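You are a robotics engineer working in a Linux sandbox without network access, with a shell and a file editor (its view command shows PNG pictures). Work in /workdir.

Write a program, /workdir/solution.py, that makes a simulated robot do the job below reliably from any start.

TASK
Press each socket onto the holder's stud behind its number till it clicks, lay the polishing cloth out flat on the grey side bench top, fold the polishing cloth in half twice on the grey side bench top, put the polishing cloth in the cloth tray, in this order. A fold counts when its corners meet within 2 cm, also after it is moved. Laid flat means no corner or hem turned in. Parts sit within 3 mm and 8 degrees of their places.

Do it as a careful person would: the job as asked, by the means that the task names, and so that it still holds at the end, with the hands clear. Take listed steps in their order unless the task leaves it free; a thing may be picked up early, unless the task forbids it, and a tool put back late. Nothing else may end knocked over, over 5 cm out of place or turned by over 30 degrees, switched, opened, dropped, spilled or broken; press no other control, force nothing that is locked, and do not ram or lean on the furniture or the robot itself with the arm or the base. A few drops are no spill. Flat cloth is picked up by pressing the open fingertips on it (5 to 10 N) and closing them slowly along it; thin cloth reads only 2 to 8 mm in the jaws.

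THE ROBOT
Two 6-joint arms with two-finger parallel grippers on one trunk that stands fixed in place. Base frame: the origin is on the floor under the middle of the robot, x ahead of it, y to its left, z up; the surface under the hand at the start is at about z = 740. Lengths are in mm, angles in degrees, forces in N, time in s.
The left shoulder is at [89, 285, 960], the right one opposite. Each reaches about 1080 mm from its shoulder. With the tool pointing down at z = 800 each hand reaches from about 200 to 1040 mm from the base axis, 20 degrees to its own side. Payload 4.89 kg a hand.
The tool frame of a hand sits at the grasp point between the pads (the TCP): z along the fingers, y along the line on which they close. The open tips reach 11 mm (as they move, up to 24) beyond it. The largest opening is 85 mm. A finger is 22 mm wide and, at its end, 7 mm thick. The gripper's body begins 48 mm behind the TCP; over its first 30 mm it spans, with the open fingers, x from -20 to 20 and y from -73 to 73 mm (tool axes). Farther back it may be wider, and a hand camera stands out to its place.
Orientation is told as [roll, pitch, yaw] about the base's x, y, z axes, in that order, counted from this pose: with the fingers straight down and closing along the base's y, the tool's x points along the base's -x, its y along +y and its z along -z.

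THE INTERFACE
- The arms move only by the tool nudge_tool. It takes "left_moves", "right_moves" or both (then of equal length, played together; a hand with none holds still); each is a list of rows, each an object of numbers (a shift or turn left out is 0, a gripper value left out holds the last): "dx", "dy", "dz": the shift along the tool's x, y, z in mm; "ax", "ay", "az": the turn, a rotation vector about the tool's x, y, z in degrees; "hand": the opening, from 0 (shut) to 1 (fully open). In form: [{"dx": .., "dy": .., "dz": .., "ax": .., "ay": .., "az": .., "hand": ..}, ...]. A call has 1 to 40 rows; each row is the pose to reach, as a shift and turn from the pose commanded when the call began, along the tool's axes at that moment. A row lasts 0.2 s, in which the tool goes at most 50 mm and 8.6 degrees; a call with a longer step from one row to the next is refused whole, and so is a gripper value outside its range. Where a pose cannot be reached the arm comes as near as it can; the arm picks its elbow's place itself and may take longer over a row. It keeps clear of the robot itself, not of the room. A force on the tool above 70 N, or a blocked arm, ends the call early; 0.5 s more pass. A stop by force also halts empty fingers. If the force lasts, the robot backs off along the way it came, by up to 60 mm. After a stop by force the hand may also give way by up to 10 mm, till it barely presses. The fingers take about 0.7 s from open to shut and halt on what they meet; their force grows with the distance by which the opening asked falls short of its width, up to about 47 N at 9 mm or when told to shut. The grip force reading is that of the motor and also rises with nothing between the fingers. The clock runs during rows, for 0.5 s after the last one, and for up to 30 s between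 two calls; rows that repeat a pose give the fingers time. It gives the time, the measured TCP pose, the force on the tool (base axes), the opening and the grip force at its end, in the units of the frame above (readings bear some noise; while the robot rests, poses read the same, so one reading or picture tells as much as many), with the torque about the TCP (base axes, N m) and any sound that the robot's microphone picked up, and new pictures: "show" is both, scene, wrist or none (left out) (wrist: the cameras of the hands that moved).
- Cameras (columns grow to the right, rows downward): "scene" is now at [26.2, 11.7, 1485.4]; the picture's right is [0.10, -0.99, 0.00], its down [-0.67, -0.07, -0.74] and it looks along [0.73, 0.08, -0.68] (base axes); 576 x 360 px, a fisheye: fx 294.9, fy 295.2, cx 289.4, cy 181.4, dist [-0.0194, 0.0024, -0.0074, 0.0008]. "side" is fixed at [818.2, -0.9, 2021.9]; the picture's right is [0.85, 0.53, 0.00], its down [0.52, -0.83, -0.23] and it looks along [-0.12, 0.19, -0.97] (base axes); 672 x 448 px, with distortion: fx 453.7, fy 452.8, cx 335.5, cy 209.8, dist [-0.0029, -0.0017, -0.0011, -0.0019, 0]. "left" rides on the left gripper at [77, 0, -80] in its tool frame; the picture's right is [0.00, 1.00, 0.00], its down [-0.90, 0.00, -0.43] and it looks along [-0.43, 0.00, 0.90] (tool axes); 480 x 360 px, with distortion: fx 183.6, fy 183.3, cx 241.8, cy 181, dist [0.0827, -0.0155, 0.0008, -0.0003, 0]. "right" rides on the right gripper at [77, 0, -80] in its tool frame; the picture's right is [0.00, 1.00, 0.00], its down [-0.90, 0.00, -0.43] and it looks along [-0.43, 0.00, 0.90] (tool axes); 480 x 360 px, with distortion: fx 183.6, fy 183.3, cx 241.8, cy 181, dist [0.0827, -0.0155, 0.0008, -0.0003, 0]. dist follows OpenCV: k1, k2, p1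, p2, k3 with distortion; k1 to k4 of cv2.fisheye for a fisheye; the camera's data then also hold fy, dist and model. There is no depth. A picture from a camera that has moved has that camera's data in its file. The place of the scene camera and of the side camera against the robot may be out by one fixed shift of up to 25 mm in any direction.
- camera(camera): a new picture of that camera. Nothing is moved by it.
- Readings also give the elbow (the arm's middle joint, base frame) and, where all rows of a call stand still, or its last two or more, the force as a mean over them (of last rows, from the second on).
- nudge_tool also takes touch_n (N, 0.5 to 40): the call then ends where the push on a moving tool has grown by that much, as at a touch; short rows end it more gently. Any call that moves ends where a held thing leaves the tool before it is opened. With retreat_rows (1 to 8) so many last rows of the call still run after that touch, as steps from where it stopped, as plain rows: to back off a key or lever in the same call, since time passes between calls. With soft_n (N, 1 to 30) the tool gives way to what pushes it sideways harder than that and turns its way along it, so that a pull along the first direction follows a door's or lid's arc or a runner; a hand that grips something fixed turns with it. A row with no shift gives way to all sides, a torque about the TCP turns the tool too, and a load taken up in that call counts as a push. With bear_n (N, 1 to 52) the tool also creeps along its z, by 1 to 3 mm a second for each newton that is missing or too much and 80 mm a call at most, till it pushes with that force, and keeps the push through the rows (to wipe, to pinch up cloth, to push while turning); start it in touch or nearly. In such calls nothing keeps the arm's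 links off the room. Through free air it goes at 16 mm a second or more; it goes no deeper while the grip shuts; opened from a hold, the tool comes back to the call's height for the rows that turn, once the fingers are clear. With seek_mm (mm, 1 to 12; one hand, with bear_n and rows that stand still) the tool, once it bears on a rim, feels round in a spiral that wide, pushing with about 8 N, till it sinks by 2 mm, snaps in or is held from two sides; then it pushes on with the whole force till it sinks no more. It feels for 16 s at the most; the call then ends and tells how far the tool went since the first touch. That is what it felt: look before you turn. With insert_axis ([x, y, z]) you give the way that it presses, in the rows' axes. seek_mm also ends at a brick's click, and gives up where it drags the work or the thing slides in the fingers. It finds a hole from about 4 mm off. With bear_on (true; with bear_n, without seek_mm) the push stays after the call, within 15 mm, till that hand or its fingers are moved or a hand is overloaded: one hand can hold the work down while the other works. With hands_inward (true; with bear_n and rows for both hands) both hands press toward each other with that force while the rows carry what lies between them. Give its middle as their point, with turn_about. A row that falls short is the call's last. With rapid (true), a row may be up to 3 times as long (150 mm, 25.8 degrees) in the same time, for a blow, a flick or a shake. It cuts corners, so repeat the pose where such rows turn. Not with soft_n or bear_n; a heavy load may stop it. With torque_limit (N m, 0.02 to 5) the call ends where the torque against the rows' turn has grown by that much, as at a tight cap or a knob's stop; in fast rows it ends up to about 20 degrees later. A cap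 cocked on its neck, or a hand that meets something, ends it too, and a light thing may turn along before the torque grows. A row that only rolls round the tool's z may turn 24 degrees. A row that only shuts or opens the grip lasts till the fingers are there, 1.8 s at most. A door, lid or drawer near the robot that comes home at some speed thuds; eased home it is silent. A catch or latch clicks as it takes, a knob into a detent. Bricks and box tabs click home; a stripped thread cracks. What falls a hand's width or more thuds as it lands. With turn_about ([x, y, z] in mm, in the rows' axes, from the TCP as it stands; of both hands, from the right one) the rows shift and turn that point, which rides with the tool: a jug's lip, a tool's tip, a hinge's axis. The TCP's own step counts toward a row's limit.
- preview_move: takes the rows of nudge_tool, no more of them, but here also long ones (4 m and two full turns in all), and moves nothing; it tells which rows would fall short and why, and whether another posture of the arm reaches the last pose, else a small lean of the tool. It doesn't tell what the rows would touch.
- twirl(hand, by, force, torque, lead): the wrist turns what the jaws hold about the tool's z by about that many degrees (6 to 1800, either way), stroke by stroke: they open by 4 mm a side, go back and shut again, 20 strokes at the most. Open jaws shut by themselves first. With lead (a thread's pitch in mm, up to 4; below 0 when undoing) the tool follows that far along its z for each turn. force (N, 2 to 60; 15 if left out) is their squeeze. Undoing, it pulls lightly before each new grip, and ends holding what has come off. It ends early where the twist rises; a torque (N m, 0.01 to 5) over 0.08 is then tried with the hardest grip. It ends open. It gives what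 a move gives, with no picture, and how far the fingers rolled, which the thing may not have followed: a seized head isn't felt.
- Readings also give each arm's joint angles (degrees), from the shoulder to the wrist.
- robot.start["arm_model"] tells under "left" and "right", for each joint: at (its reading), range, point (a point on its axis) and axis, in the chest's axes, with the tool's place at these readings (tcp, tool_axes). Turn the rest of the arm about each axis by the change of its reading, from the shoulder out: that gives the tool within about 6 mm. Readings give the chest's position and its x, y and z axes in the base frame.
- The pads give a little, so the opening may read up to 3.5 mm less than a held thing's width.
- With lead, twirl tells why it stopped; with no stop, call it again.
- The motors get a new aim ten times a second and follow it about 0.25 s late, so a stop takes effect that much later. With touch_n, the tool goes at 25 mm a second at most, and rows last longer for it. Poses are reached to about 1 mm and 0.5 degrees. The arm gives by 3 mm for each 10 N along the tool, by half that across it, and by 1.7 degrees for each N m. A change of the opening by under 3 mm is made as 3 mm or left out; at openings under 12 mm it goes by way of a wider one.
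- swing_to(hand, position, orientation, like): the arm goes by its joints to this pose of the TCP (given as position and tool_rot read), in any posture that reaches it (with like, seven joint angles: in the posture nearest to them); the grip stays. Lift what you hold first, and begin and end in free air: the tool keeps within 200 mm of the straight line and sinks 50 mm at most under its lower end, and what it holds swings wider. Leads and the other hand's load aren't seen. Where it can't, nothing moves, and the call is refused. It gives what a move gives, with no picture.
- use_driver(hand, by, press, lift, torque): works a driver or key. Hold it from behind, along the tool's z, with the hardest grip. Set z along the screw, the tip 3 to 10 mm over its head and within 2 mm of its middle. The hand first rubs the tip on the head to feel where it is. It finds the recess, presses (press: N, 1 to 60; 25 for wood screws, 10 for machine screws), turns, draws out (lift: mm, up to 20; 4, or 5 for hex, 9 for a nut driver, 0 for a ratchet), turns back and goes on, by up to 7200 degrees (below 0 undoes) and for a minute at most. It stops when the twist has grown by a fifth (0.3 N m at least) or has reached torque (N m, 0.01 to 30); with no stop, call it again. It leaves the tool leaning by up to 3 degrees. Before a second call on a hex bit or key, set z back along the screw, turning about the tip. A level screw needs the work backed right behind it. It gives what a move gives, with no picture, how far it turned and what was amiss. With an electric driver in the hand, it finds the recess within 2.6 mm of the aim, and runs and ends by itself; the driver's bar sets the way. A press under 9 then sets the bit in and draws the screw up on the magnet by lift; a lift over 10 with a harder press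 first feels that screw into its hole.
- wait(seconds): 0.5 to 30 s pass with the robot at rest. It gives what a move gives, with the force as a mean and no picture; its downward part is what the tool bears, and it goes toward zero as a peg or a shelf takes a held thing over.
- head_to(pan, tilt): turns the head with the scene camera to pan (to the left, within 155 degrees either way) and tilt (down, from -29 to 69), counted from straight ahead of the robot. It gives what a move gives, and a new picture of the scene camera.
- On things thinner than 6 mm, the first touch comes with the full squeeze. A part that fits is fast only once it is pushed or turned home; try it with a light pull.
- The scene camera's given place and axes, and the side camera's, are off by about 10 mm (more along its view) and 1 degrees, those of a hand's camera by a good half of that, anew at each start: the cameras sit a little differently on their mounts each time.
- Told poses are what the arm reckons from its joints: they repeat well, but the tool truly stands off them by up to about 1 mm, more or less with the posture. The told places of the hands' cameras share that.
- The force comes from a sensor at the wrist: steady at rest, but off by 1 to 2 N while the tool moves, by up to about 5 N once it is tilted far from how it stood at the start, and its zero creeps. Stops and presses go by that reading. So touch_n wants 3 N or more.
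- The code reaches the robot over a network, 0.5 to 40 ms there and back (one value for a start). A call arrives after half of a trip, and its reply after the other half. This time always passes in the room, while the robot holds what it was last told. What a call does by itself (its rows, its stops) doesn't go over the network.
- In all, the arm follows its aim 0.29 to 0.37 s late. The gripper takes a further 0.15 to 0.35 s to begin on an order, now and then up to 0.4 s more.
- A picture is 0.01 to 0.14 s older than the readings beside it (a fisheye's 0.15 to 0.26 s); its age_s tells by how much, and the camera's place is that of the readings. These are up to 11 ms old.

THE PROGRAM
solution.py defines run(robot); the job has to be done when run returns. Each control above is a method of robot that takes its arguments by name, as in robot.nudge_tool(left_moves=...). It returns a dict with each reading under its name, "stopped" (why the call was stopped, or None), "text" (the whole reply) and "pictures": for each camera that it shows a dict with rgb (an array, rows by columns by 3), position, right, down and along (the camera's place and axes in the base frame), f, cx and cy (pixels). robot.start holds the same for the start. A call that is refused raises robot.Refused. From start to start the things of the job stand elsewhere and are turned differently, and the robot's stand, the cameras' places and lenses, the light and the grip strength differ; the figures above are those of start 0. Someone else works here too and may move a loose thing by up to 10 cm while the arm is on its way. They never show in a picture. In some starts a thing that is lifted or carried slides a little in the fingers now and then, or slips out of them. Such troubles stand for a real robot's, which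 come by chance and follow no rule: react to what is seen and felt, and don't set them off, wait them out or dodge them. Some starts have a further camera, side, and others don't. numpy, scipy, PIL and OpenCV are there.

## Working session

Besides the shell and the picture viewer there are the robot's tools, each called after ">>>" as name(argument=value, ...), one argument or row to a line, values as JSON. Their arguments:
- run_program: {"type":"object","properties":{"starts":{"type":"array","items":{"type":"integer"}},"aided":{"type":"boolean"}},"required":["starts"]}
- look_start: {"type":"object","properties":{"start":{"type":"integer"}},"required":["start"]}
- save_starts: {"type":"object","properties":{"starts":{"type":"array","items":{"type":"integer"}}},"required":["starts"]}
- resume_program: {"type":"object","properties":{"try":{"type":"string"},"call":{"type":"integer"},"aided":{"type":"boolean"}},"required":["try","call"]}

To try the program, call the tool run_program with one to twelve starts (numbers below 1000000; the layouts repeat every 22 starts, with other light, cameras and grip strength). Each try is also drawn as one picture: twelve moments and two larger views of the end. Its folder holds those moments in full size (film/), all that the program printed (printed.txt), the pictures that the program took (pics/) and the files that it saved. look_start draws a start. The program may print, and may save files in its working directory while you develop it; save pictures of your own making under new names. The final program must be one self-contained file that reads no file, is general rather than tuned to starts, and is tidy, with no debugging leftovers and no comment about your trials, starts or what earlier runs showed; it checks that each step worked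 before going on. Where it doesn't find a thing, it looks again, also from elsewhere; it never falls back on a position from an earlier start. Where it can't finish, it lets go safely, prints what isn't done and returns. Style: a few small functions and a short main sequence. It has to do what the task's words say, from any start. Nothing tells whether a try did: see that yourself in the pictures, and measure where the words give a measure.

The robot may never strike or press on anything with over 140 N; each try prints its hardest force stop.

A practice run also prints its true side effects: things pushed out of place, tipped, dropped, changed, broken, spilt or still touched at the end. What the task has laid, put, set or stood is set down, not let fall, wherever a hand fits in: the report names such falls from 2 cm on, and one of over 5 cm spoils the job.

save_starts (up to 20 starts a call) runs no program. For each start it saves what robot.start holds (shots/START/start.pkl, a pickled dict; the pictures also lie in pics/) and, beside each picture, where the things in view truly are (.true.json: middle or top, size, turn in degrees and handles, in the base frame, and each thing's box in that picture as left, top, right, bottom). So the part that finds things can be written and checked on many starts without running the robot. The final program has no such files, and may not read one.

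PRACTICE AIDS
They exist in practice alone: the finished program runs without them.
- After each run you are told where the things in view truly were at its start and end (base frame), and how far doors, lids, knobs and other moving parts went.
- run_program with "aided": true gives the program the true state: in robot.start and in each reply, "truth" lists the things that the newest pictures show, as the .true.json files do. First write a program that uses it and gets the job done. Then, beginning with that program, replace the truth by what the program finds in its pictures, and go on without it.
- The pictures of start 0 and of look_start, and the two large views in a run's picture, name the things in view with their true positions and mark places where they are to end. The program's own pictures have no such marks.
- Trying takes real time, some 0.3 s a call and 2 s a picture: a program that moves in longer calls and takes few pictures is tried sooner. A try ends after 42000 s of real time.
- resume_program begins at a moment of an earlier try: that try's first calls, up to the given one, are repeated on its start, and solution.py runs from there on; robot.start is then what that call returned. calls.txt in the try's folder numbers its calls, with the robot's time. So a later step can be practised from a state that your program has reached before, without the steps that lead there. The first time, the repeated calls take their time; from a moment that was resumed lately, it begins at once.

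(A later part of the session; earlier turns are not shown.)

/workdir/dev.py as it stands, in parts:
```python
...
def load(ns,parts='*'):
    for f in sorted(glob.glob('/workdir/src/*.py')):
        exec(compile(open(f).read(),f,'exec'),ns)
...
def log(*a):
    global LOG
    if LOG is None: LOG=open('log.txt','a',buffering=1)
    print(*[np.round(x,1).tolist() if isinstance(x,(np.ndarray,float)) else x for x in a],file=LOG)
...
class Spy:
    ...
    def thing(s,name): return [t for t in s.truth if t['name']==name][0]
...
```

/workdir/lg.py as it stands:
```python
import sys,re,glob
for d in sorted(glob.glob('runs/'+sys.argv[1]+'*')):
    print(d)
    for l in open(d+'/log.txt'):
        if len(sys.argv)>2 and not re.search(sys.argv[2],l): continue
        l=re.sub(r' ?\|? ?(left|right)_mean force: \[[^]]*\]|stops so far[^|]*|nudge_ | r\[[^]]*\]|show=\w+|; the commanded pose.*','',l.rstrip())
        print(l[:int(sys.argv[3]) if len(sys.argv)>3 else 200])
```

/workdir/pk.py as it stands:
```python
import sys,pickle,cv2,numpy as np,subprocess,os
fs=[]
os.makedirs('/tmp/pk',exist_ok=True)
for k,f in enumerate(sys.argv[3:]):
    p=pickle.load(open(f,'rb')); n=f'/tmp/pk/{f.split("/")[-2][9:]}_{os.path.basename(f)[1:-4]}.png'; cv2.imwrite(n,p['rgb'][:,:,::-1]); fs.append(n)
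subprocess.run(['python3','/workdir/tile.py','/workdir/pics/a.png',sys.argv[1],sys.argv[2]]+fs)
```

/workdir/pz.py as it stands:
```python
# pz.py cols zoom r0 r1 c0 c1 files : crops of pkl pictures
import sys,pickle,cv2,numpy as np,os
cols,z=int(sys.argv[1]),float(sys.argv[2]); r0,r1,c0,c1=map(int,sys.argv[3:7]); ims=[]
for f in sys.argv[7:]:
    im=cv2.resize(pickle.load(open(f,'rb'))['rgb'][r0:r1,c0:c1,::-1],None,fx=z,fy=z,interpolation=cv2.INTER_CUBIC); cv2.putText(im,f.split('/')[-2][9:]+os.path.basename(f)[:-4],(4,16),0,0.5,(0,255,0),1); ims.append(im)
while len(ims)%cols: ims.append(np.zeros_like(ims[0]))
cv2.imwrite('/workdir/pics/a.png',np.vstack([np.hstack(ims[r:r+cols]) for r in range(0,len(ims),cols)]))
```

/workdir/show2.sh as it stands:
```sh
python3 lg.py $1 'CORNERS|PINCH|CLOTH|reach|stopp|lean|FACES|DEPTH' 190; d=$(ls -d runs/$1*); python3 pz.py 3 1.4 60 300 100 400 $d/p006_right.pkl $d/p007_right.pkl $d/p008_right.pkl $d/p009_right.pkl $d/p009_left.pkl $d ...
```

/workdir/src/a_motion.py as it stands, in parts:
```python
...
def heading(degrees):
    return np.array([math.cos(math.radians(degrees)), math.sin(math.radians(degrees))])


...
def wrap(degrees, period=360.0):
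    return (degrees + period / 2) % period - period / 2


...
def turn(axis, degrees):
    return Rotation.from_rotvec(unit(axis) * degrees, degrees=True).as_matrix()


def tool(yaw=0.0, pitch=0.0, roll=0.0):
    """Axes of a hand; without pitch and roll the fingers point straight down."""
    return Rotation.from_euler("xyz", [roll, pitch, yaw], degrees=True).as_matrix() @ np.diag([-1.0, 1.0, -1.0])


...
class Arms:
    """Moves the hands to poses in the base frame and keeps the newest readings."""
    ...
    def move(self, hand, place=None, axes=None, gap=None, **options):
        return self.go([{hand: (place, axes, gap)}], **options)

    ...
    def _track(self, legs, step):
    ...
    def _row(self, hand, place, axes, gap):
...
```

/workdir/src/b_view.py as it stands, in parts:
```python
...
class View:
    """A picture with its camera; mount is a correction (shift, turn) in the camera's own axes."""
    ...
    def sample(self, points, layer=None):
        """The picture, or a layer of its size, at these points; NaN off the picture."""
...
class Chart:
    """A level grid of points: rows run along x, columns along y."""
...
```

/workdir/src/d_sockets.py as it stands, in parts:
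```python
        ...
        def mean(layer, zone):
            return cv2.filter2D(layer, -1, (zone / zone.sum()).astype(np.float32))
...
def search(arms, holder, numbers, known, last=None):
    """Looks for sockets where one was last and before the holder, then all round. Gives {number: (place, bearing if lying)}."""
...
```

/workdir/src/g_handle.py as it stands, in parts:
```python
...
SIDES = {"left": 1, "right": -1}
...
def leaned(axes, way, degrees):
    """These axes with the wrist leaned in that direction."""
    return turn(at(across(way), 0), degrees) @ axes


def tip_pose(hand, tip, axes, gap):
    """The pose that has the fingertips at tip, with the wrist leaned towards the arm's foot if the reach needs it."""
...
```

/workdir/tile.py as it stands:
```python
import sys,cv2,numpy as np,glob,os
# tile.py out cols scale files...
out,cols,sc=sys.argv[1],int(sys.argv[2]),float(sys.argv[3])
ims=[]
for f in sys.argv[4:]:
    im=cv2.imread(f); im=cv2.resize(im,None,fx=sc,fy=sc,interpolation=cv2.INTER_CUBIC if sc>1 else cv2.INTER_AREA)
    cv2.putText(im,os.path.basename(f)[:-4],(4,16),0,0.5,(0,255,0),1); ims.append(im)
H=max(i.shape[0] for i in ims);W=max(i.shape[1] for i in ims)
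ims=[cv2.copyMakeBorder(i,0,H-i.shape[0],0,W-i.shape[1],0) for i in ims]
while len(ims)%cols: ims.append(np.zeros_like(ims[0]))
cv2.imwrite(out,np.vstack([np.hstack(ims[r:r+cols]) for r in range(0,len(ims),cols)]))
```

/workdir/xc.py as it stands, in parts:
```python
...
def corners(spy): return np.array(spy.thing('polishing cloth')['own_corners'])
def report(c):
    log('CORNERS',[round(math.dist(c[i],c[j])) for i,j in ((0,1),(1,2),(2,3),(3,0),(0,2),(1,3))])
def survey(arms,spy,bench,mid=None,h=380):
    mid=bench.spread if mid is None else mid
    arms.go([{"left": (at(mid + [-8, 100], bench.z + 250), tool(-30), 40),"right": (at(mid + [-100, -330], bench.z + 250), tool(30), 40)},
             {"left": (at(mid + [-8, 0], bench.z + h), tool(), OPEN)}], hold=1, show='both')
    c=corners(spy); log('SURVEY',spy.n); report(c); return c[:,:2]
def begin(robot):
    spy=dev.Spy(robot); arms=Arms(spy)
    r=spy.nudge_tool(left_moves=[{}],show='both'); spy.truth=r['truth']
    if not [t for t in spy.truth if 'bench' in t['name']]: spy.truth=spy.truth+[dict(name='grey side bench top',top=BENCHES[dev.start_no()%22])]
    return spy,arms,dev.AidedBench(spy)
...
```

```bash
cd /workdir && sh show2.sh 029
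```

```text
runs/029_start4
    CLOTH [[552, 14, 743], [888, 20, 741], [889, 15, 745], [560, 12, 743]] 0.5 755.0
    CLOTH [[589, 13, 743], [854, 18, 741], [852, 12, 746], [597, 11, 743]] 0.4 776.0
PINCH [4.7, 3.5]
    CLOTH [[786, 30, 745], [794, 35, 748], [801, 9, 767], [780, 16, 765]] 0.1 929.0
    CLOTH [[733, 30, 741], [733, 37, 743], [715, 9, 741], [712, 18, 743]] 0.3 776.0
    CLOTH [[723, 25, 741], [723, 32, 743], [704, 4, 742], [702, 14, 743]] 0.3 771.0
CORNERS [7, 34, 10, 24, 28, 28]
```

View /workdir/pics/a.png

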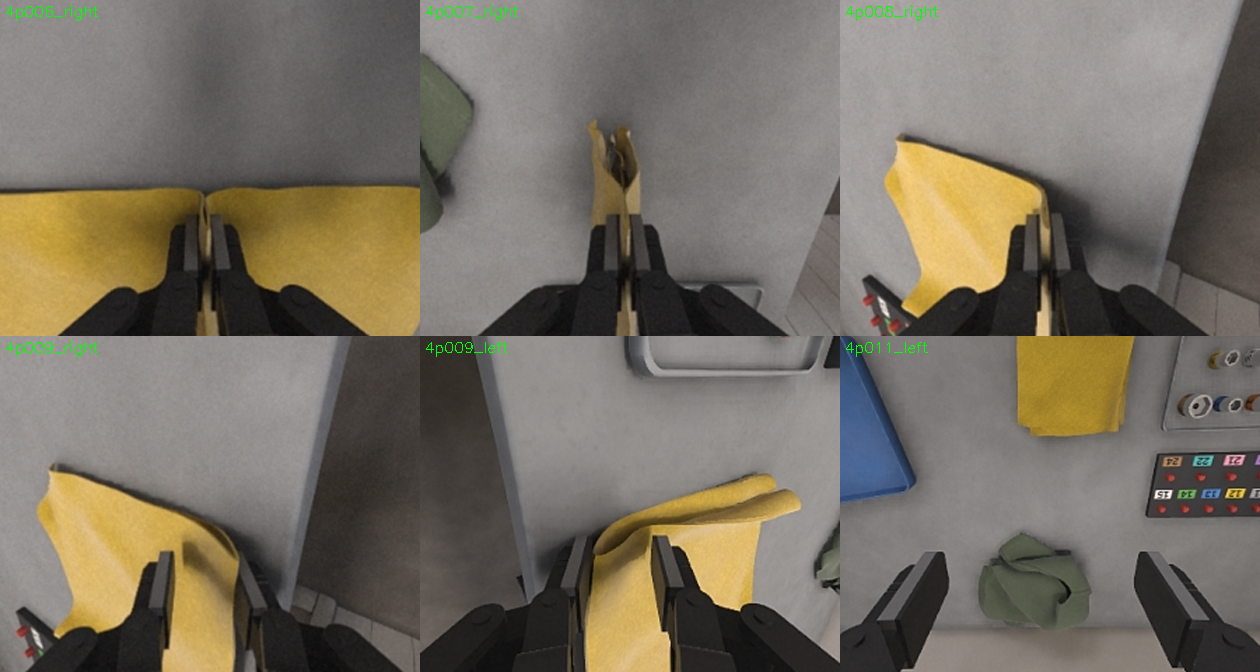

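```bash
cd /workdir && cat > solution.py <<'E'
import sys; sys.path.insert(0,'/workdir')
from xc import *
def run(robot):
    spy=dev.Spy(robot); arms=Arms(spy)
    arms.go([{h:([520,150*s,1000],tool(-90*s),40) for h,s in SIDES.items()}])
    for lean,roll,psi in ((35,0,0),(45,0,0),(55,0,0),(45,15,0),(45,-10,0),(45,0,20),(55,0,20),(45,0,40),(55,0,40),(65,0,40),(45,30,0),(45,-15,20)):
      out=[]
      for z in (725,770):
        legs=[]
        for x in (520,500,480,460,440,420,400,380):
            leg={}
            for h,s in SIDES.items():
                A=leaned(tool(-90*s),np.array([-1.,0]),lean); A=turn(UP,-psi*s)@A@turn([0,1,0],-roll)
                leg[h]=tip_pose(h,np.array([x,66*s,z]),A,70)
            legs.append(leg)
        tr=arms._track(legs,100); n=len(tr)
        r=robot.preview_move(**{h+'_moves':[arms._row(h,*q[h]) for q in tr] for h in HANDS})
        m=re.search(r'row (\d+): ([^;]*)',r['text'])
        out.append((z,380-20*(int(m[1])-n),m[2][-22:]) if m else (z,'ok'))
      log('PREVIEW',lean,roll,psi,out)
import re
E
```

```text
(no output)
```

>>> run_program(
  starts=[4],
  aided=true,
)

```text
start 4: the program ran to its end; ended at 4 s after 25 calls; force stops 0; side effects: none; picture: runs/030_start4/film.png
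truly, at the start (base frame, mm): ten millimetre socket middle [620.0, 449.0, 763.0], turned -90.0 degrees; eleven millimetre socket middle [680.0, 425.0, 763.0], turned -53.0 degrees; twelve millimetre socket middle [620.0, 303.0, 763.0], turned -16.0 degrees; thirteen millimetre socket middle [680.0, 328.0, 763.0], turned 21.0 degrees; fourteen millimetre socket middle [680.0, 522.0, 763.0], turned 58.0 degrees; fifteen millimetre socket middle [620.0, 352.0, 763.0], turned 95.0 degrees; seventeen millimetre socket middle [680.0, 376.0, 763.0], turned 132.0 degrees; nineteen millimetre socket middle [620.0, 400.0, 763.0], turned 169.0 degrees; twenty-one millimetre socket middle [680.0, 473.0, 763.0], turned -154.0 degrees; twenty-two millimetre socket middle [620.0, 497.0, 763.0], turned -117.0 degrees; twenty-four millimetre socket middle [680.0, 279.0, 763.0], turned -80.0 degrees; polishing cloth middle [750.0, 8.0, 760.0], its own corners [[759.0, 138.0, 741.0], [740.0, 18.0, 741.0], [692.0, -115.0, 741.0], [739.0, -96.0, 752.0]], 20% lying open; grey side bench top top [863.0, 95.0, 740.0], turned -90.0 degrees; cloth tray inside top [718.0, -279.0, 744.0], turned -80.0 degrees; draining pan middle [650.0, 400.0, 746.0], turned -90.0 degrees; socket holder middle [820.0, 375.0, 751.0], turned -90.0 degrees
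truly, at the end (base frame, mm): ten millimetre socket middle [620.0, 449.0, 763.0], turned -90.0 degrees; eleven millimetre socket middle [680.0, 425.0, 763.0], turned -53.0 degrees; twelve millimetre socket middle [620.0, 303.0, 763.0], turned -16.0 degrees; thirteen millimetre socket middle [680.0, 328.0, 763.0], turned 21.0 degrees; fourteen millimetre socket middle [680.0, 522.0, 763.0], turned 58.0 degrees; fifteen millimetre socket middle [620.0, 352.0, 763.0], turned 95.0 degrees; seventeen millimetre socket middle [680.0, 376.0, 763.0], turned 132.0 degrees; nineteen millimetre socket middle [620.0, 400.0, 763.0], turned 169.0 degrees; twenty-one millimetre socket middle [680.0, 473.0, 763.0], turned -154.0 degrees; twenty-two millimetre socket middle [620.0, 497.0, 763.0], turned -117.0 degrees; twenty-four millimetre socket middle [680.0, 279.0, 763.0], turned -80.0 degrees; polishing cloth middle [750.0, 8.0, 760.0], its own corners [[759.0, 138.0, 741.0], [740.0, 18.0, 741.0], [692.0, -115.0, 741.0], [739.0, -96.0, 752.0]], 20% lying open; grey side bench top top [863.0, 95.0, 740.0], turned -90.0 degrees; cloth tray inside top [718.0, -279.0, 744.0], turned -80.0 degrees; cloth tray middle [718.0, -279.0, 757.0], turned -80.0 degrees; draining pan middle [650.0, 400.0, 746.0], turned -90.0 degrees
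```

```bash
cd /workdir && python3 lg.py 030 PREV
```

```text
runs/030_start4
PREVIEW 35 0 0 [(725, 'ok'), (770, 'ok')]
PREVIEW 45 0 0 [(725, 440, " meet the robot's body"), (770, 'ok')]
PREVIEW 55 0 0 [(725, 480, 'uld meet the other arm'), (770, 460, " meet the robot's body")]
PREVIEW 45 15 0 [(725, 440, " meet the robot's body"), (770, 'ok')]
PREVIEW 45 -10 0 [(725, 540, 'uld meet the other arm'), (770, 540, 'uld meet the other arm')]
PREVIEW 45 0 20 [(725, 420, " meet the robot's body"), (770, 'ok')]
PREVIEW 55 0 20 [(725, 460, " meet the robot's body"), (770, 440, " meet the robot's body")]
PREVIEW 45 0 40 [(725, 400, " meet the robot's body"), (770, 'ok')]
PREVIEW 55 0 40 [(725, 420, " meet the robot's body"), (770, 420, " meet the robot's body")]
PREVIEW 65 0 40 [(725, 420, '(1 is at the shoulder)'), (770, 420, " meet the robot's body")]
PREVIEW 45 30 0 [(725, 420, " meet the robot's body"), (770, 400, " meet the robot's body")]
PREVIEW 45 -15 20 [(725, 440, " meet the robot's body"), (770, 'ok')]
```

```bash
cd /workdir && cat >> src/g_handle.py <<'E'


AHEAD = np.array([1.0, 0.0])


def facing(hand, lean):
    """Axes that close along x, with the wrist leaned away from the robot."""
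    return leaned(tool(-90 * SIDES[hand]), AHEAD, lean)


def take_hem(arms, bench, ys):
    """Takes the hem that stands out over the bench's front edge by its faces, at {hand: y}. Gives what the jaws read."""
    def poses(x, height, gap):
        return {hand: tip_pose(hand, np.array([bench.front + x, y, bench.z + height]) + gap / 2 * np.array([0.743, 0, 0.669]), facing(hand, -42), gap)
                for hand, y in ys.items()}
    arms.go([{hand: ([bench.front + 20, y + 50 * SIDES[hand], bench.z + 200], facing(hand, 0), 80) for hand, y in ys.items()}, poses(-55, 14, 80)])
    arms.go([poses(-6, -41, 80)], step=15, hold=1, show='wrist')
    arms.go([poses(-6 + 2 * share, min(-41 + 60 * share, 1), 80 * (1 - share)) for share in np.linspace(0, 1, 13)[1:]], hold=1, show='wrist')
    dev.log('FACES',[arms.gap(hand) for hand in ys])
    return [arms.gap(hand) for hand in ys]
E
cat > solution.py <<'E'
import sys; sys.path.insert(0,'/workdir')
from xc import *
def run(robot):
    spy,arms,bench=begin(robot); f=bench.front
    c=corners(spy)[:,:2]
    near=(c[0]+c[3])/2; far=(c[1]+c[2])/2
    take_hem(arms,bench,{'left':near[1]-16,'right':near[1]-165+16})
    depth=335-(far[0]-f+4); log('DEPTH',depth)
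    def P(x,y,h,lean,g=0): return {hand:tip_pose(hand,np.array([x,y-82.5+s*66.5,bench.z+h]),facing(hand,lean),g) for hand,s in SIDES.items()}
    back=90; e=far[0]-back-depth
    assert arms.go([P(f-4,near[1],25,-42),P(f-back-2,near[1],25,-42)],step=14,hold=1,show='wrist')
    f-=back
    assert arms.go([P(f+70,near[1],100,-30),P(f+160,(near[1]+far[1])/2,115,5),P(e-45,far[1],55,35),P(e,far[1],14,40)],step=14,hold=1,show='wrist')
    arms.go([P(e+3,far[1],20,40,22)],hold=1,show='wrist')
    arms.go([P(e+40,far[1],50,40,22),P(e,far[1],120,0,22)],step=15,show='wrist')
    c=survey(arms,spy,bench)
E
```

```text
(no output)
```

>>> resume_program(
  try="026_start4",
  call=79,
  aided=true,
)

```text
start 4: the program ran to its end; ended at 247 s after 9 calls; force stops 0; side effects: none; picture: runs/031_start4/film.png
truly, at the start (base frame, mm): ten millimetre socket middle [620.0, 449.0, 763.0], turned -90.0 degrees; eleven millimetre socket middle [680.0, 425.0, 763.0], turned -53.0 degrees; twelve millimetre socket middle [620.0, 303.0, 763.0], turned -16.0 degrees; thirteen millimetre socket middle [680.0, 328.0, 763.0], turned 21.0 degrees; fourteen millimetre socket middle [680.0, 522.0, 763.0], turned 58.0 degrees; fifteen millimetre socket middle [620.0, 352.0, 763.0], turned 95.0 degrees; seventeen millimetre socket middle [680.0, 376.0, 763.0], turned 132.0 degrees; nineteen millimetre socket middle [620.0, 400.0, 763.0], turned 169.0 degrees; twenty-one millimetre socket middle [680.0, 473.0, 763.0], turned -154.0 degrees; twenty-two millimetre socket middle [620.0, 497.0, 763.0], turned -117.0 degrees; twenty-four millimetre socket middle [680.0, 279.0, 763.0], turned -80.0 degrees; polishing cloth middle [750.0, 8.0, 760.0], its own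 corners [[759.0, 138.0, 741.0], [740.0, 18.0, 741.0], [692.0, -115.0, 741.0], [739.0, -96.0, 752.0]], 20% lying open; grey side bench top top [863.0, 95.0, 740.0], turned -90.0 degrees; cloth tray inside top [718.0, -279.0, 744.0], turned -80.0 degrees; draining pan middle [650.0, 400.0, 746.0], turned -90.0 degrees; socket holder middle [820.0, 375.0, 751.0], turned -90.0 degrees
truly, at the end (base frame, mm): ten millimetre socket middle [620.0, 449.0, 763.0], turned -90.0 degrees; eleven millimetre socket middle [680.0, 425.0, 763.0], turned -53.0 degrees; twelve millimetre socket middle [620.0, 303.0, 763.0], turned -16.0 degrees; thirteen millimetre socket middle [680.0, 328.0, 763.0], turned 21.0 degrees; fourteen millimetre socket middle [680.0, 522.0, 763.0], turned 58.0 degrees; fifteen millimetre socket middle [620.0, 352.0, 763.0], turned 95.0 degrees; seventeen millimetre socket middle [680.0, 376.0, 763.0], turned 132.0 degrees; nineteen millimetre socket middle [620.0, 400.0, 763.0], turned 169.0 degrees; twenty-one millimetre socket middle [680.0, 473.0, 763.0], turned -154.0 degrees; twenty-two millimetre socket middle [620.0, 497.0, 763.0], turned -117.0 degrees; twenty-four millimetre socket middle [680.0, 279.0, 763.0], turned -80.0 degrees; polishing cloth middle [678.0, -17.0, 744.0], its own corners [[773.0, 53.0, 744.0], [742.0, 63.0, 753.0], [751.0, 65.0, 743.0], [766.0, 50.0, 746.0]], 27% lying open; grey side bench top top [863.0, 95.0, 740.0], turned -90.0 degrees; cloth tray inside top [717.0, -318.0, 744.0], turned -80.0 degrees; cloth tray middle [717.0, -318.0, 757.0], turned -80.0 degrees
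```

```bash
cd /workdir && python3 lg.py 031 'CORNERS|PINCH|CLOTH|SURVEY|reach|stopp|lean|FACES|DEPTH|#[4-7]' 190; d=runs/031_start4; python3 pz.py 3 1.4 40 300 80 400 $d/p003_left.pkl $d/p004_left.pkl $d/p006_left.pkl $d/p007_left.pkl $d/p007_right.pkl $d/p008_left.pkl
```

```text
runs/031_start4
    CLOTH [[509, 59, 734], [838, 52, 756], [847, 56, 748], [514, 55, 735]] 0.5 756.0
#4 take_hem t=230.1 (12s) L[524.9,38.7,765.0] F[-3.4,0.2,-4.0] g27.7/2 R[524.9,-92.2,764.7] F[0.2,1.2,-0.7] g26.5/0  stopped in row 8 (left hand): the held thing left the tool
    CLOTH [[505, 55, 768], [827, 59, 756], [837, 64, 748], [510, 51, 764]] 0.5 768.0
FACES [27.7, 26.5]
DEPTH 24.0
#5  t=232.8 (21s) L[427.4,40.6,782.1] F[-0.6,0.0,-1.7] g2.3/37 R[427.7,-91.7,782.3] F[0.4,1.2,-0.7] g2.3/37 
    CLOTH [[420, 53, 793], [733, 61, 756], [743, 65, 748], [424, 51, 786]] 0.5 793.0
#6  t=239.5 (48s) L[740.8,39.6,773.8] F[0.5,1.4,3.2] g2.3/37 R[743.5,-95.0,772.6] F[-0.9,-1.0,0.2] g2.3/36 
    CLOTH [[748, 53, 782], [737, 58, 756], [748, 65, 746], [745, 50, 780]] 0.2 782.0
#7  t=241.1 (10s) L[744.5,38.9,779.1] F[1.0,1.9,0.7] g22.2/0 R[745.2,-95.6,778.8] F[-0.7,-1.6,-0.1] g22.2/0 
    CLOTH [[754, 43, 787], [740, 60, 755], [750, 65, 746], [749, 41, 783]] 0.3 787.0
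    CLOTH [[773, 53, 744], [742, 63, 753], [751, 65, 743], [766, 50, 746]] 0.3 760.0
SURVEY 9
CORNERS [34, 14, 21, 8, 25, 28]
```

View /workdir/pics/a.png

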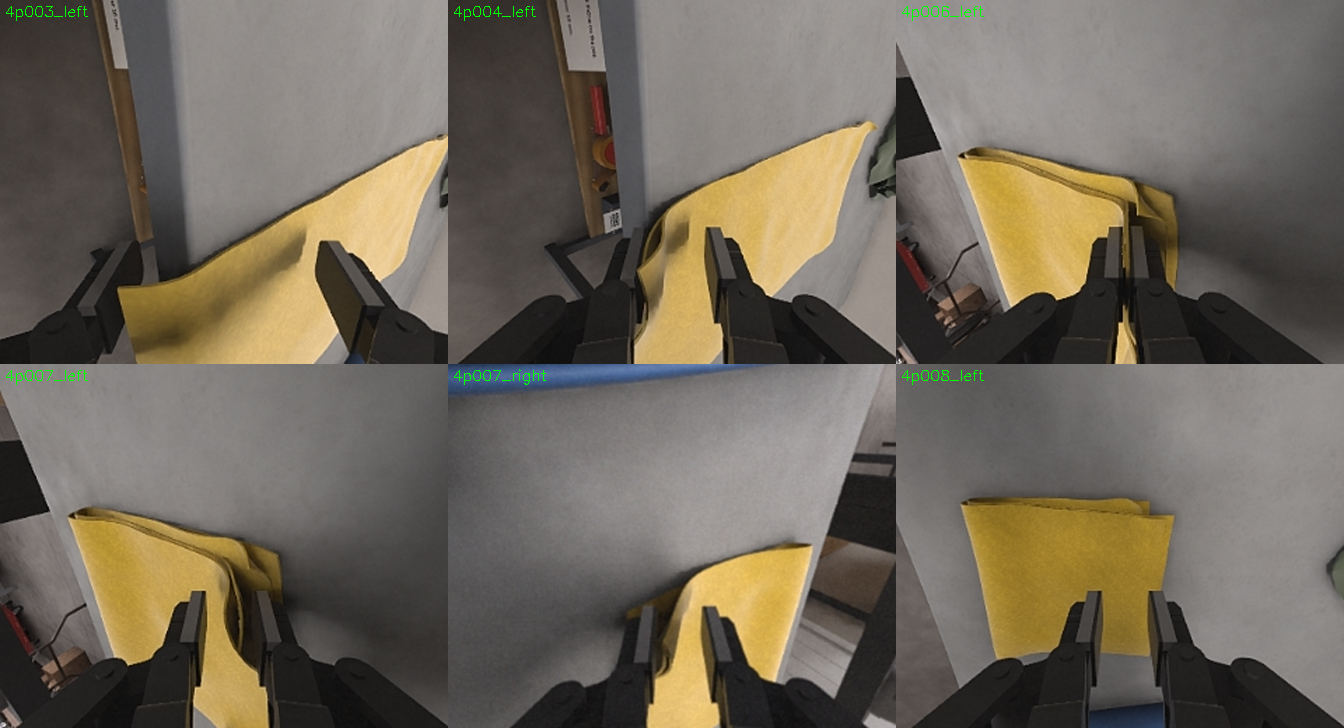

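```bash
cd /workdir && python3 - <<'E'
s=open('src/g_handle.py').read()
old=s[s.index("    arms.go([poses(-6 + 2 * share"):s.index("    dev.log('FACES'")]
new='''    for _ in range(4):
        shares = [share for share in np.linspace(0, 1, 13)[1:] if 80 * (1 - share) < min(map(arms.gap, ys))]
        if arms.go([poses(-6 + 2 * share, min(-41 + 55 * share, 1), 80 * (1 - share)) for share in shares or [1]], hold=1, show='wrist'):
            break
'''
s=s.replace(old,new)
s+='''

def slide(arms, bench, spot, shift, spin=0.0):
    """Presses the open right hand on the folded cloth at spot and slides all its layers along."""
    def above(height):
        return {"right": tip_pose("right", at(spot, bench.z + height), tool(), 80)}
    arms.go([above(110), above(18)], step=30)
    arms.move("right", hold=6, bear_n=6)
    place, axes = arms.aim["right"]
    arms.move("right", place + at(shift, 0), turn(UP, spin) @ axes, step=10, hold=1, bear_n=6)
    arms.move("right", arms.aim["right"][0] + 110 * UP, step=30, show='wrist')
'''
open('src/g_handle.py','w').write(s)
E
cat > solution.py <<'E'
import sys; sys.path.insert(0,'/workdir')
from xc import *
def run(robot):
    spy,arms,bench=begin(robot); f=bench.front
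    c=corners(spy)[:,:2]; t=spy.thing('cloth tray inside'); T=np.array(t['top'][:2]); yaw=wrap(t['yaw'],90)
    m=np.array(spy.thing('polishing cloth')['centre'][:2]); crease=c[:,0].mean()-166
    arms.go([{'left':([700,300,1000],tool(),None)}])
    slide(arms,bench,np.array([crease+55,m[1]]),np.array([f-24-crease,0]))
    take_hem(arms,bench,{'right':m[1]})
    report(corners(spy))
    def P(xy,h,lean,way,g=0): return {'right':tip_pose('right',at(xy,bench.z+h),turn(UP,way)@facing('right',lean),g)}
    a=heading(yaw)
    assert arms.go([P([f,m[1]],40,-42,0),P([f+70,m[1]],150,-20,0),P([f+110,m[1]],215,0,0),P(T+70*a,215,0,yaw),P(T+85*a,160,0,yaw)],step=16,hold=2,show='both')
    report(corners(spy))
    assert arms.go([P(T+80*a,142,0,yaw),P(T+10*a,90,-10,yaw),P(T-45*a,40,-20,yaw),P(T-62*a,18,-20,yaw)],step=10,show='both')
    report(corners(spy))
    arms.go([P(T-62*a,24,-20,yaw,24)],hold=1,show='wrist')
    arms.go([P(T-90*a,60,-20,yaw,24),P(T-80*a,130,0,yaw,24)],step=15,show='wrist')
    arms.move('right',at(T,1000),tool(),85,hold=2,show='both')
    report(corners(spy))
E
```

```text
(no output)
```

>>> resume_program(
  try="031_start4",
  call=88,
  aided=true,
)

```text
start 4: the program ran to its end; ended at 292 s after 15 calls; force stops 0; side effects: none; picture: runs/032_start4/film.png
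truly, at the start (base frame, mm): ten millimetre socket middle [620.0, 449.0, 763.0], turned -90.0 degrees; eleven millimetre socket middle [680.0, 425.0, 763.0], turned -53.0 degrees; twelve millimetre socket middle [620.0, 303.0, 763.0], turned -16.0 degrees; thirteen millimetre socket middle [680.0, 328.0, 763.0], turned 21.0 degrees; fourteen millimetre socket middle [680.0, 522.0, 763.0], turned 58.0 degrees; fifteen millimetre socket middle [620.0, 352.0, 763.0], turned 95.0 degrees; seventeen millimetre socket middle [680.0, 376.0, 763.0], turned 132.0 degrees; nineteen millimetre socket middle [620.0, 400.0, 763.0], turned 169.0 degrees; twenty-one millimetre socket middle [680.0, 473.0, 763.0], turned -154.0 degrees; twenty-two millimetre socket middle [620.0, 497.0, 763.0], turned -117.0 degrees; twenty-four millimetre socket middle [680.0, 279.0, 763.0], turned -80.0 degrees; polishing cloth middle [750.0, 8.0, 760.0], its own corners [[759.0, 138.0, 741.0], [740.0, 18.0, 741.0], [692.0, -115.0, 741.0], [739.0, -96.0, 752.0]], 20% lying open; grey side bench top top [863.0, 95.0, 740.0], turned -90.0 degrees; cloth tray inside top [718.0, -279.0, 744.0], turned -80.0 degrees; draining pan middle [650.0, 400.0, 746.0], turned -90.0 degrees; socket holder middle [820.0, 375.0, 751.0], turned -90.0 degrees
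truly, at the end (base frame, mm): ten millimetre socket middle [620.0, 449.0, 763.0], turned -90.0 degrees; eleven millimetre socket middle [680.0, 425.0, 763.0], turned -53.0 degrees; twelve millimetre socket middle [620.0, 303.0, 763.0], turned -16.0 degrees; thirteen millimetre socket middle [680.0, 328.0, 763.0], turned 21.0 degrees; fourteen millimetre socket middle [680.0, 522.0, 763.0], turned 58.0 degrees; fifteen millimetre socket middle [620.0, 352.0, 763.0], turned 95.0 degrees; seventeen millimetre socket middle [680.0, 376.0, 763.0], turned 132.0 degrees; nineteen millimetre socket middle [620.0, 400.0, 763.0], turned 169.0 degrees; twenty-one millimetre socket middle [680.0, 473.0, 763.0], turned -154.0 degrees; twenty-two millimetre socket middle [620.0, 497.0, 763.0], turned -117.0 degrees; twenty-four millimetre socket middle [680.0, 279.0, 763.0], turned -80.0 degrees; polishing cloth middle [705.0, -320.0, 748.0], its own corners [[787.0, -239.0, 750.0], [761.0, -236.0, 757.0], [757.0, -226.0, 747.0], [777.0, -239.0, 751.0]], 27% lying open; grey side bench top top [863.0, 95.0, 740.0], turned -90.0 degrees; cloth tray inside top [717.0, -318.0, 744.0], turned -80.0 degrees; cloth tray middle [717.0, -318.0, 757.0], turned -80.0 degrees; draining pan middle [650.0, 400.0, 746.0], turned -90.0 degrees
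```

```bash
cd /workdir && python3 lg.py 032 'CORNERS|PINCH|CLOTH|SURVEY|reach|stopp|lean|FACES|DEPTH' 190; d=runs/032_start4; python3 pk.py 3 0.9 $(ls $d/p*_right.pkl | tail -7 | sed 5d)
```

```text
runs/032_start4
    CLOTH [[773, 53, 744], [742, 63, 753], [751, 65, 743], [766, 50, 746]] 0.3 760.0
    CLOTH [[694, 53, 745], [663, 62, 753], [672, 65, 743], [687, 50, 746]] 0.3 760.0
    CLOTH [[680, 52, 747], [653, 61, 754], [663, 65, 744], [670, 50, 748]] 0.3 773.0
FACES [6.2]
CORNERS [29, 15, 17, 10, 22, 21]
    CLOTH [[778, -239, 788], [770, -239, 802], [740, -243, 804], [791, -240, 798]] 0.1 968.0
    CLOTH [[788, -237, 746], [779, -237, 760], [750, -241, 762], [802, -238, 756]] 0.1 926.0
CORNERS [17, 29, 52, 17, 41, 23]
    CLOTH [[787, -239, 750], [760, -236, 757], [757, -226, 747], [777, -240, 751]] 0.2 786.0
CORNERS [28, 14, 25, 10, 33, 18]
    CLOTH [[787, -239, 750], [761, -236, 757], [757, -226, 747], [777, -239, 751]] 0.3 782.0
CORNERS [27, 15, 24, 10, 33, 17]
```

View /workdir/pics/a.png

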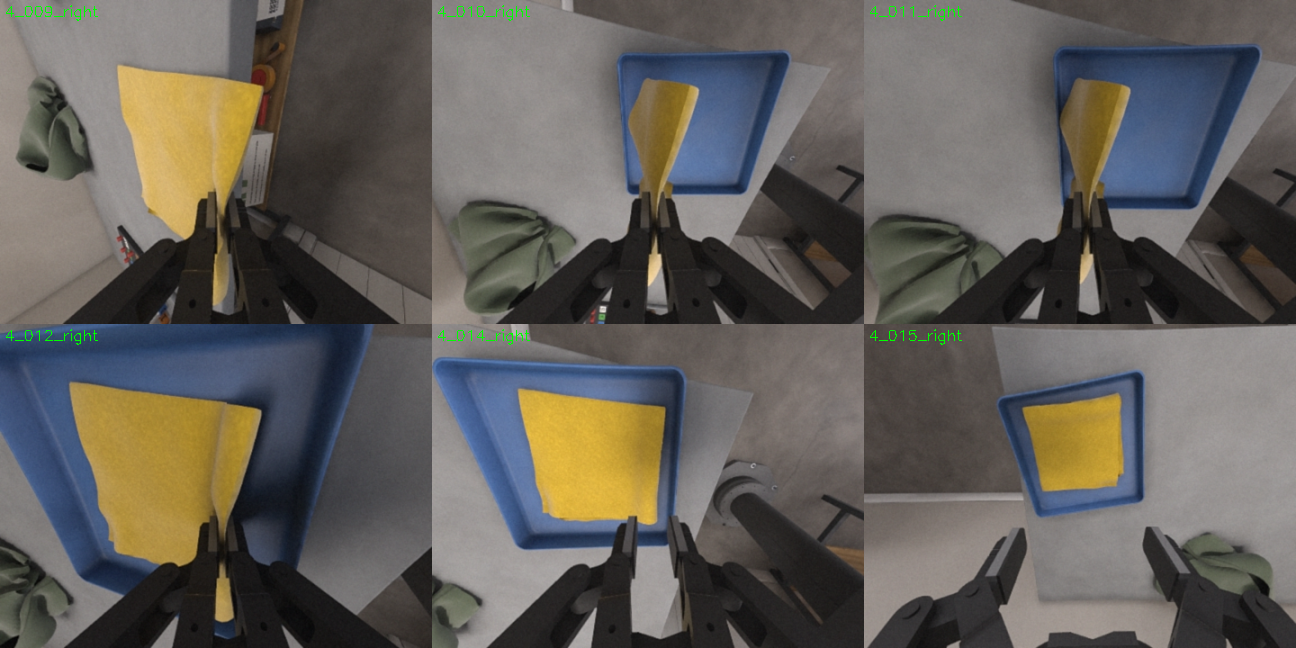

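```bash
cd /workdir && ls runs/007_start0/*left.pkl | head -4; python3 - <<'E'
import pickle,glob,cv2,numpy as np,dev,json
ns={}; dev.load(ns); globals().update(ns)
ims=[]
for s in (0,6,12):
    for f in sorted(glob.glob(f'runs/007_start{s}/*left.pkl')):
        p=pickle.load(open(f,'rb'))
        if p['position'][2]>1150: break
    v=View(p); ch=Chart([v.place[0]+100,v.place[1]-50],np.array([380,560]),740,2.5)
    ims.append(np.nan_to_num(v.sample(ch.points))[::-1,::-1,::-1].astype(np.uint8))
cv2.imwrite('pics/a.png',np.hstack(ims))
rows=[]
for s in range(22):
    T={}
    for f in glob.glob(f'shots/{s}/pics/*.true.json'):
        j=json.load(open(f)); j=j if isinstance(j,list) else j.get('things',j)
        for t in j: T[t['name']]=t
    b=np.array(T['grey side bench top']['top']); c=T['polishing cloth']; t=T['cloth tray inside']
    k=np.array(c['own_corners'])-[b[0]-327.5,b[1],740]
    print(s,b[:2].astype(int).tolist(),'tray',(np.array(t['top'][:2])-[b[0]-327.5,b[1]]).astype(int).tolist(),int(t['yaw']),'cloth',k.astype(int).tolist(),c['lies_open'])
print([n for n in T if 'socket' not in n])
E
```

```text
runs/007_start0/p007_left.pkl
runs/007_start0/p012_left.pkl
runs/007_start0/p017_left.pkl
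runs/007_start0/p021_left.pkl
0 [863, 95] tray [183, -346] -113 cloth [[223, 43, 1], [203, -77, 1], [160, -208, 7], [219, -189, 43]] 0.19
1 [913, 145] tray [186, -376] -77 cloth [[223, 43, 1], [204, -77, 1], [156, -210, 1], [203, -191, 12]] 0.2
2 [863, 145] tray [197, -300] -94 cloth [[223, 43, 1], [203, -77, 1], [151, -178, 39], [166, -15, 10]] 0.2
3 [863, 45] tray [201, -360] -102 cloth [[223, 43, 1], [204, -77, 1], [156, -210, 1], [203, -191, 12]] 0.2
4 [863, 95] tray [182, -374] -80 cloth [[223, 43, 1], [204, -77, 1], [156, -210, 1], [203, -191, 12]] 0.2
5 [913, 145] tray [179, -350] -98 cloth [[223, 43, 1], [204, -77, 1], [156, -210, 1], [203, -191, 12]] 0.2
6 [813, 45] tray [193, -328] -65 cloth [[223, 43, 1], [203, -77, 1], [164, -210, 11], [133, -116, 33]] 0.18
7 [863, 95] tray [186, -374] -103 cloth [[223, 43, 1], [204, -77, 1], [156, -210, 1], [203, -191, 12]] 0.2
8 [813, 45] tray [188, -356] -59 cloth [[223, 43, 1], [203, -77, 1], [155, -210, 1], [200, -189, 13]] 0.2
9 [863, 45] tray [176, -315] -64 cloth [[223, 43, 1], [202, -77, 1], [146, -198, 22], [168, -13, 5]] 0.22
10 [813, 95] tray [197, -321] -68 cloth [[222, 44, 1], [204, -77, 1], [166, -206, 5], [212, -191, 43]] 0.19
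11 [863, 45] tray [149, -338] -88 cloth [[223, 43, 1], [204, -77, 1], [156, -210, 1], [205, -191, 11]] 0.2
12 [863, 45] tray [190, -272] -92 cloth [[219, 46, 1], [204, -77, 1], [161, -197, 5], [307, -121, 1]] 0.23
13 [863, 45] tray [169, -312] -100 cloth [[223, 43, 1], [202, -77, 1], [157, -190, 29], [149, -34, 34]] 0.2
14 [813, 95] tray [166, -386] -91 cloth [[223, 43, 1], [204, -77, 1], [156, -210, 1], [203, -191, 12]] 0.2
15 [763, 45] tray [138, -383] -86 cloth [[223, 43, 1], [204, -77, 1], [156, -210, 1], [203, -191, 12]] 0.2
16 [813, 145] tray [194, -339] -110 cloth [[223, 43, 1], [204, -77, 1], [152, -196, 9], [170, -170, 16]] 0.18
17 [863, 95] tray [168, -348] -89 cloth [[223, 43, 1], [204, -77, 1], [156, -210, 1], [203, -191, 12]] 0.2
18 [863, 45] tray [147, -356] -95 cloth [[223, 44, 1], [204, -77, 1], [156, -210, 1], [203, -190, 12]] 0.2
19 [763, 95] tray [175, -372] -68 cloth [[223, 43, 1], [204, -77, 1], [156, -210, 1], [203, -191, 12]] 0.2
20 [863, 45] tray [146, -375] -88 cloth [[223, 43, 1], [204, -77, 1], [156, -210, 1], [203, -191, 12]] 0.2
21 [863, 45] tray [170, -370] -102 cloth [[223, 43, 1], [204, -77, 1], [156, -210, 1], [203, -191, 12]] 0.2
['polishing cloth', 'grey side bench top', 'cloth tray inside', 'draining pan']
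```

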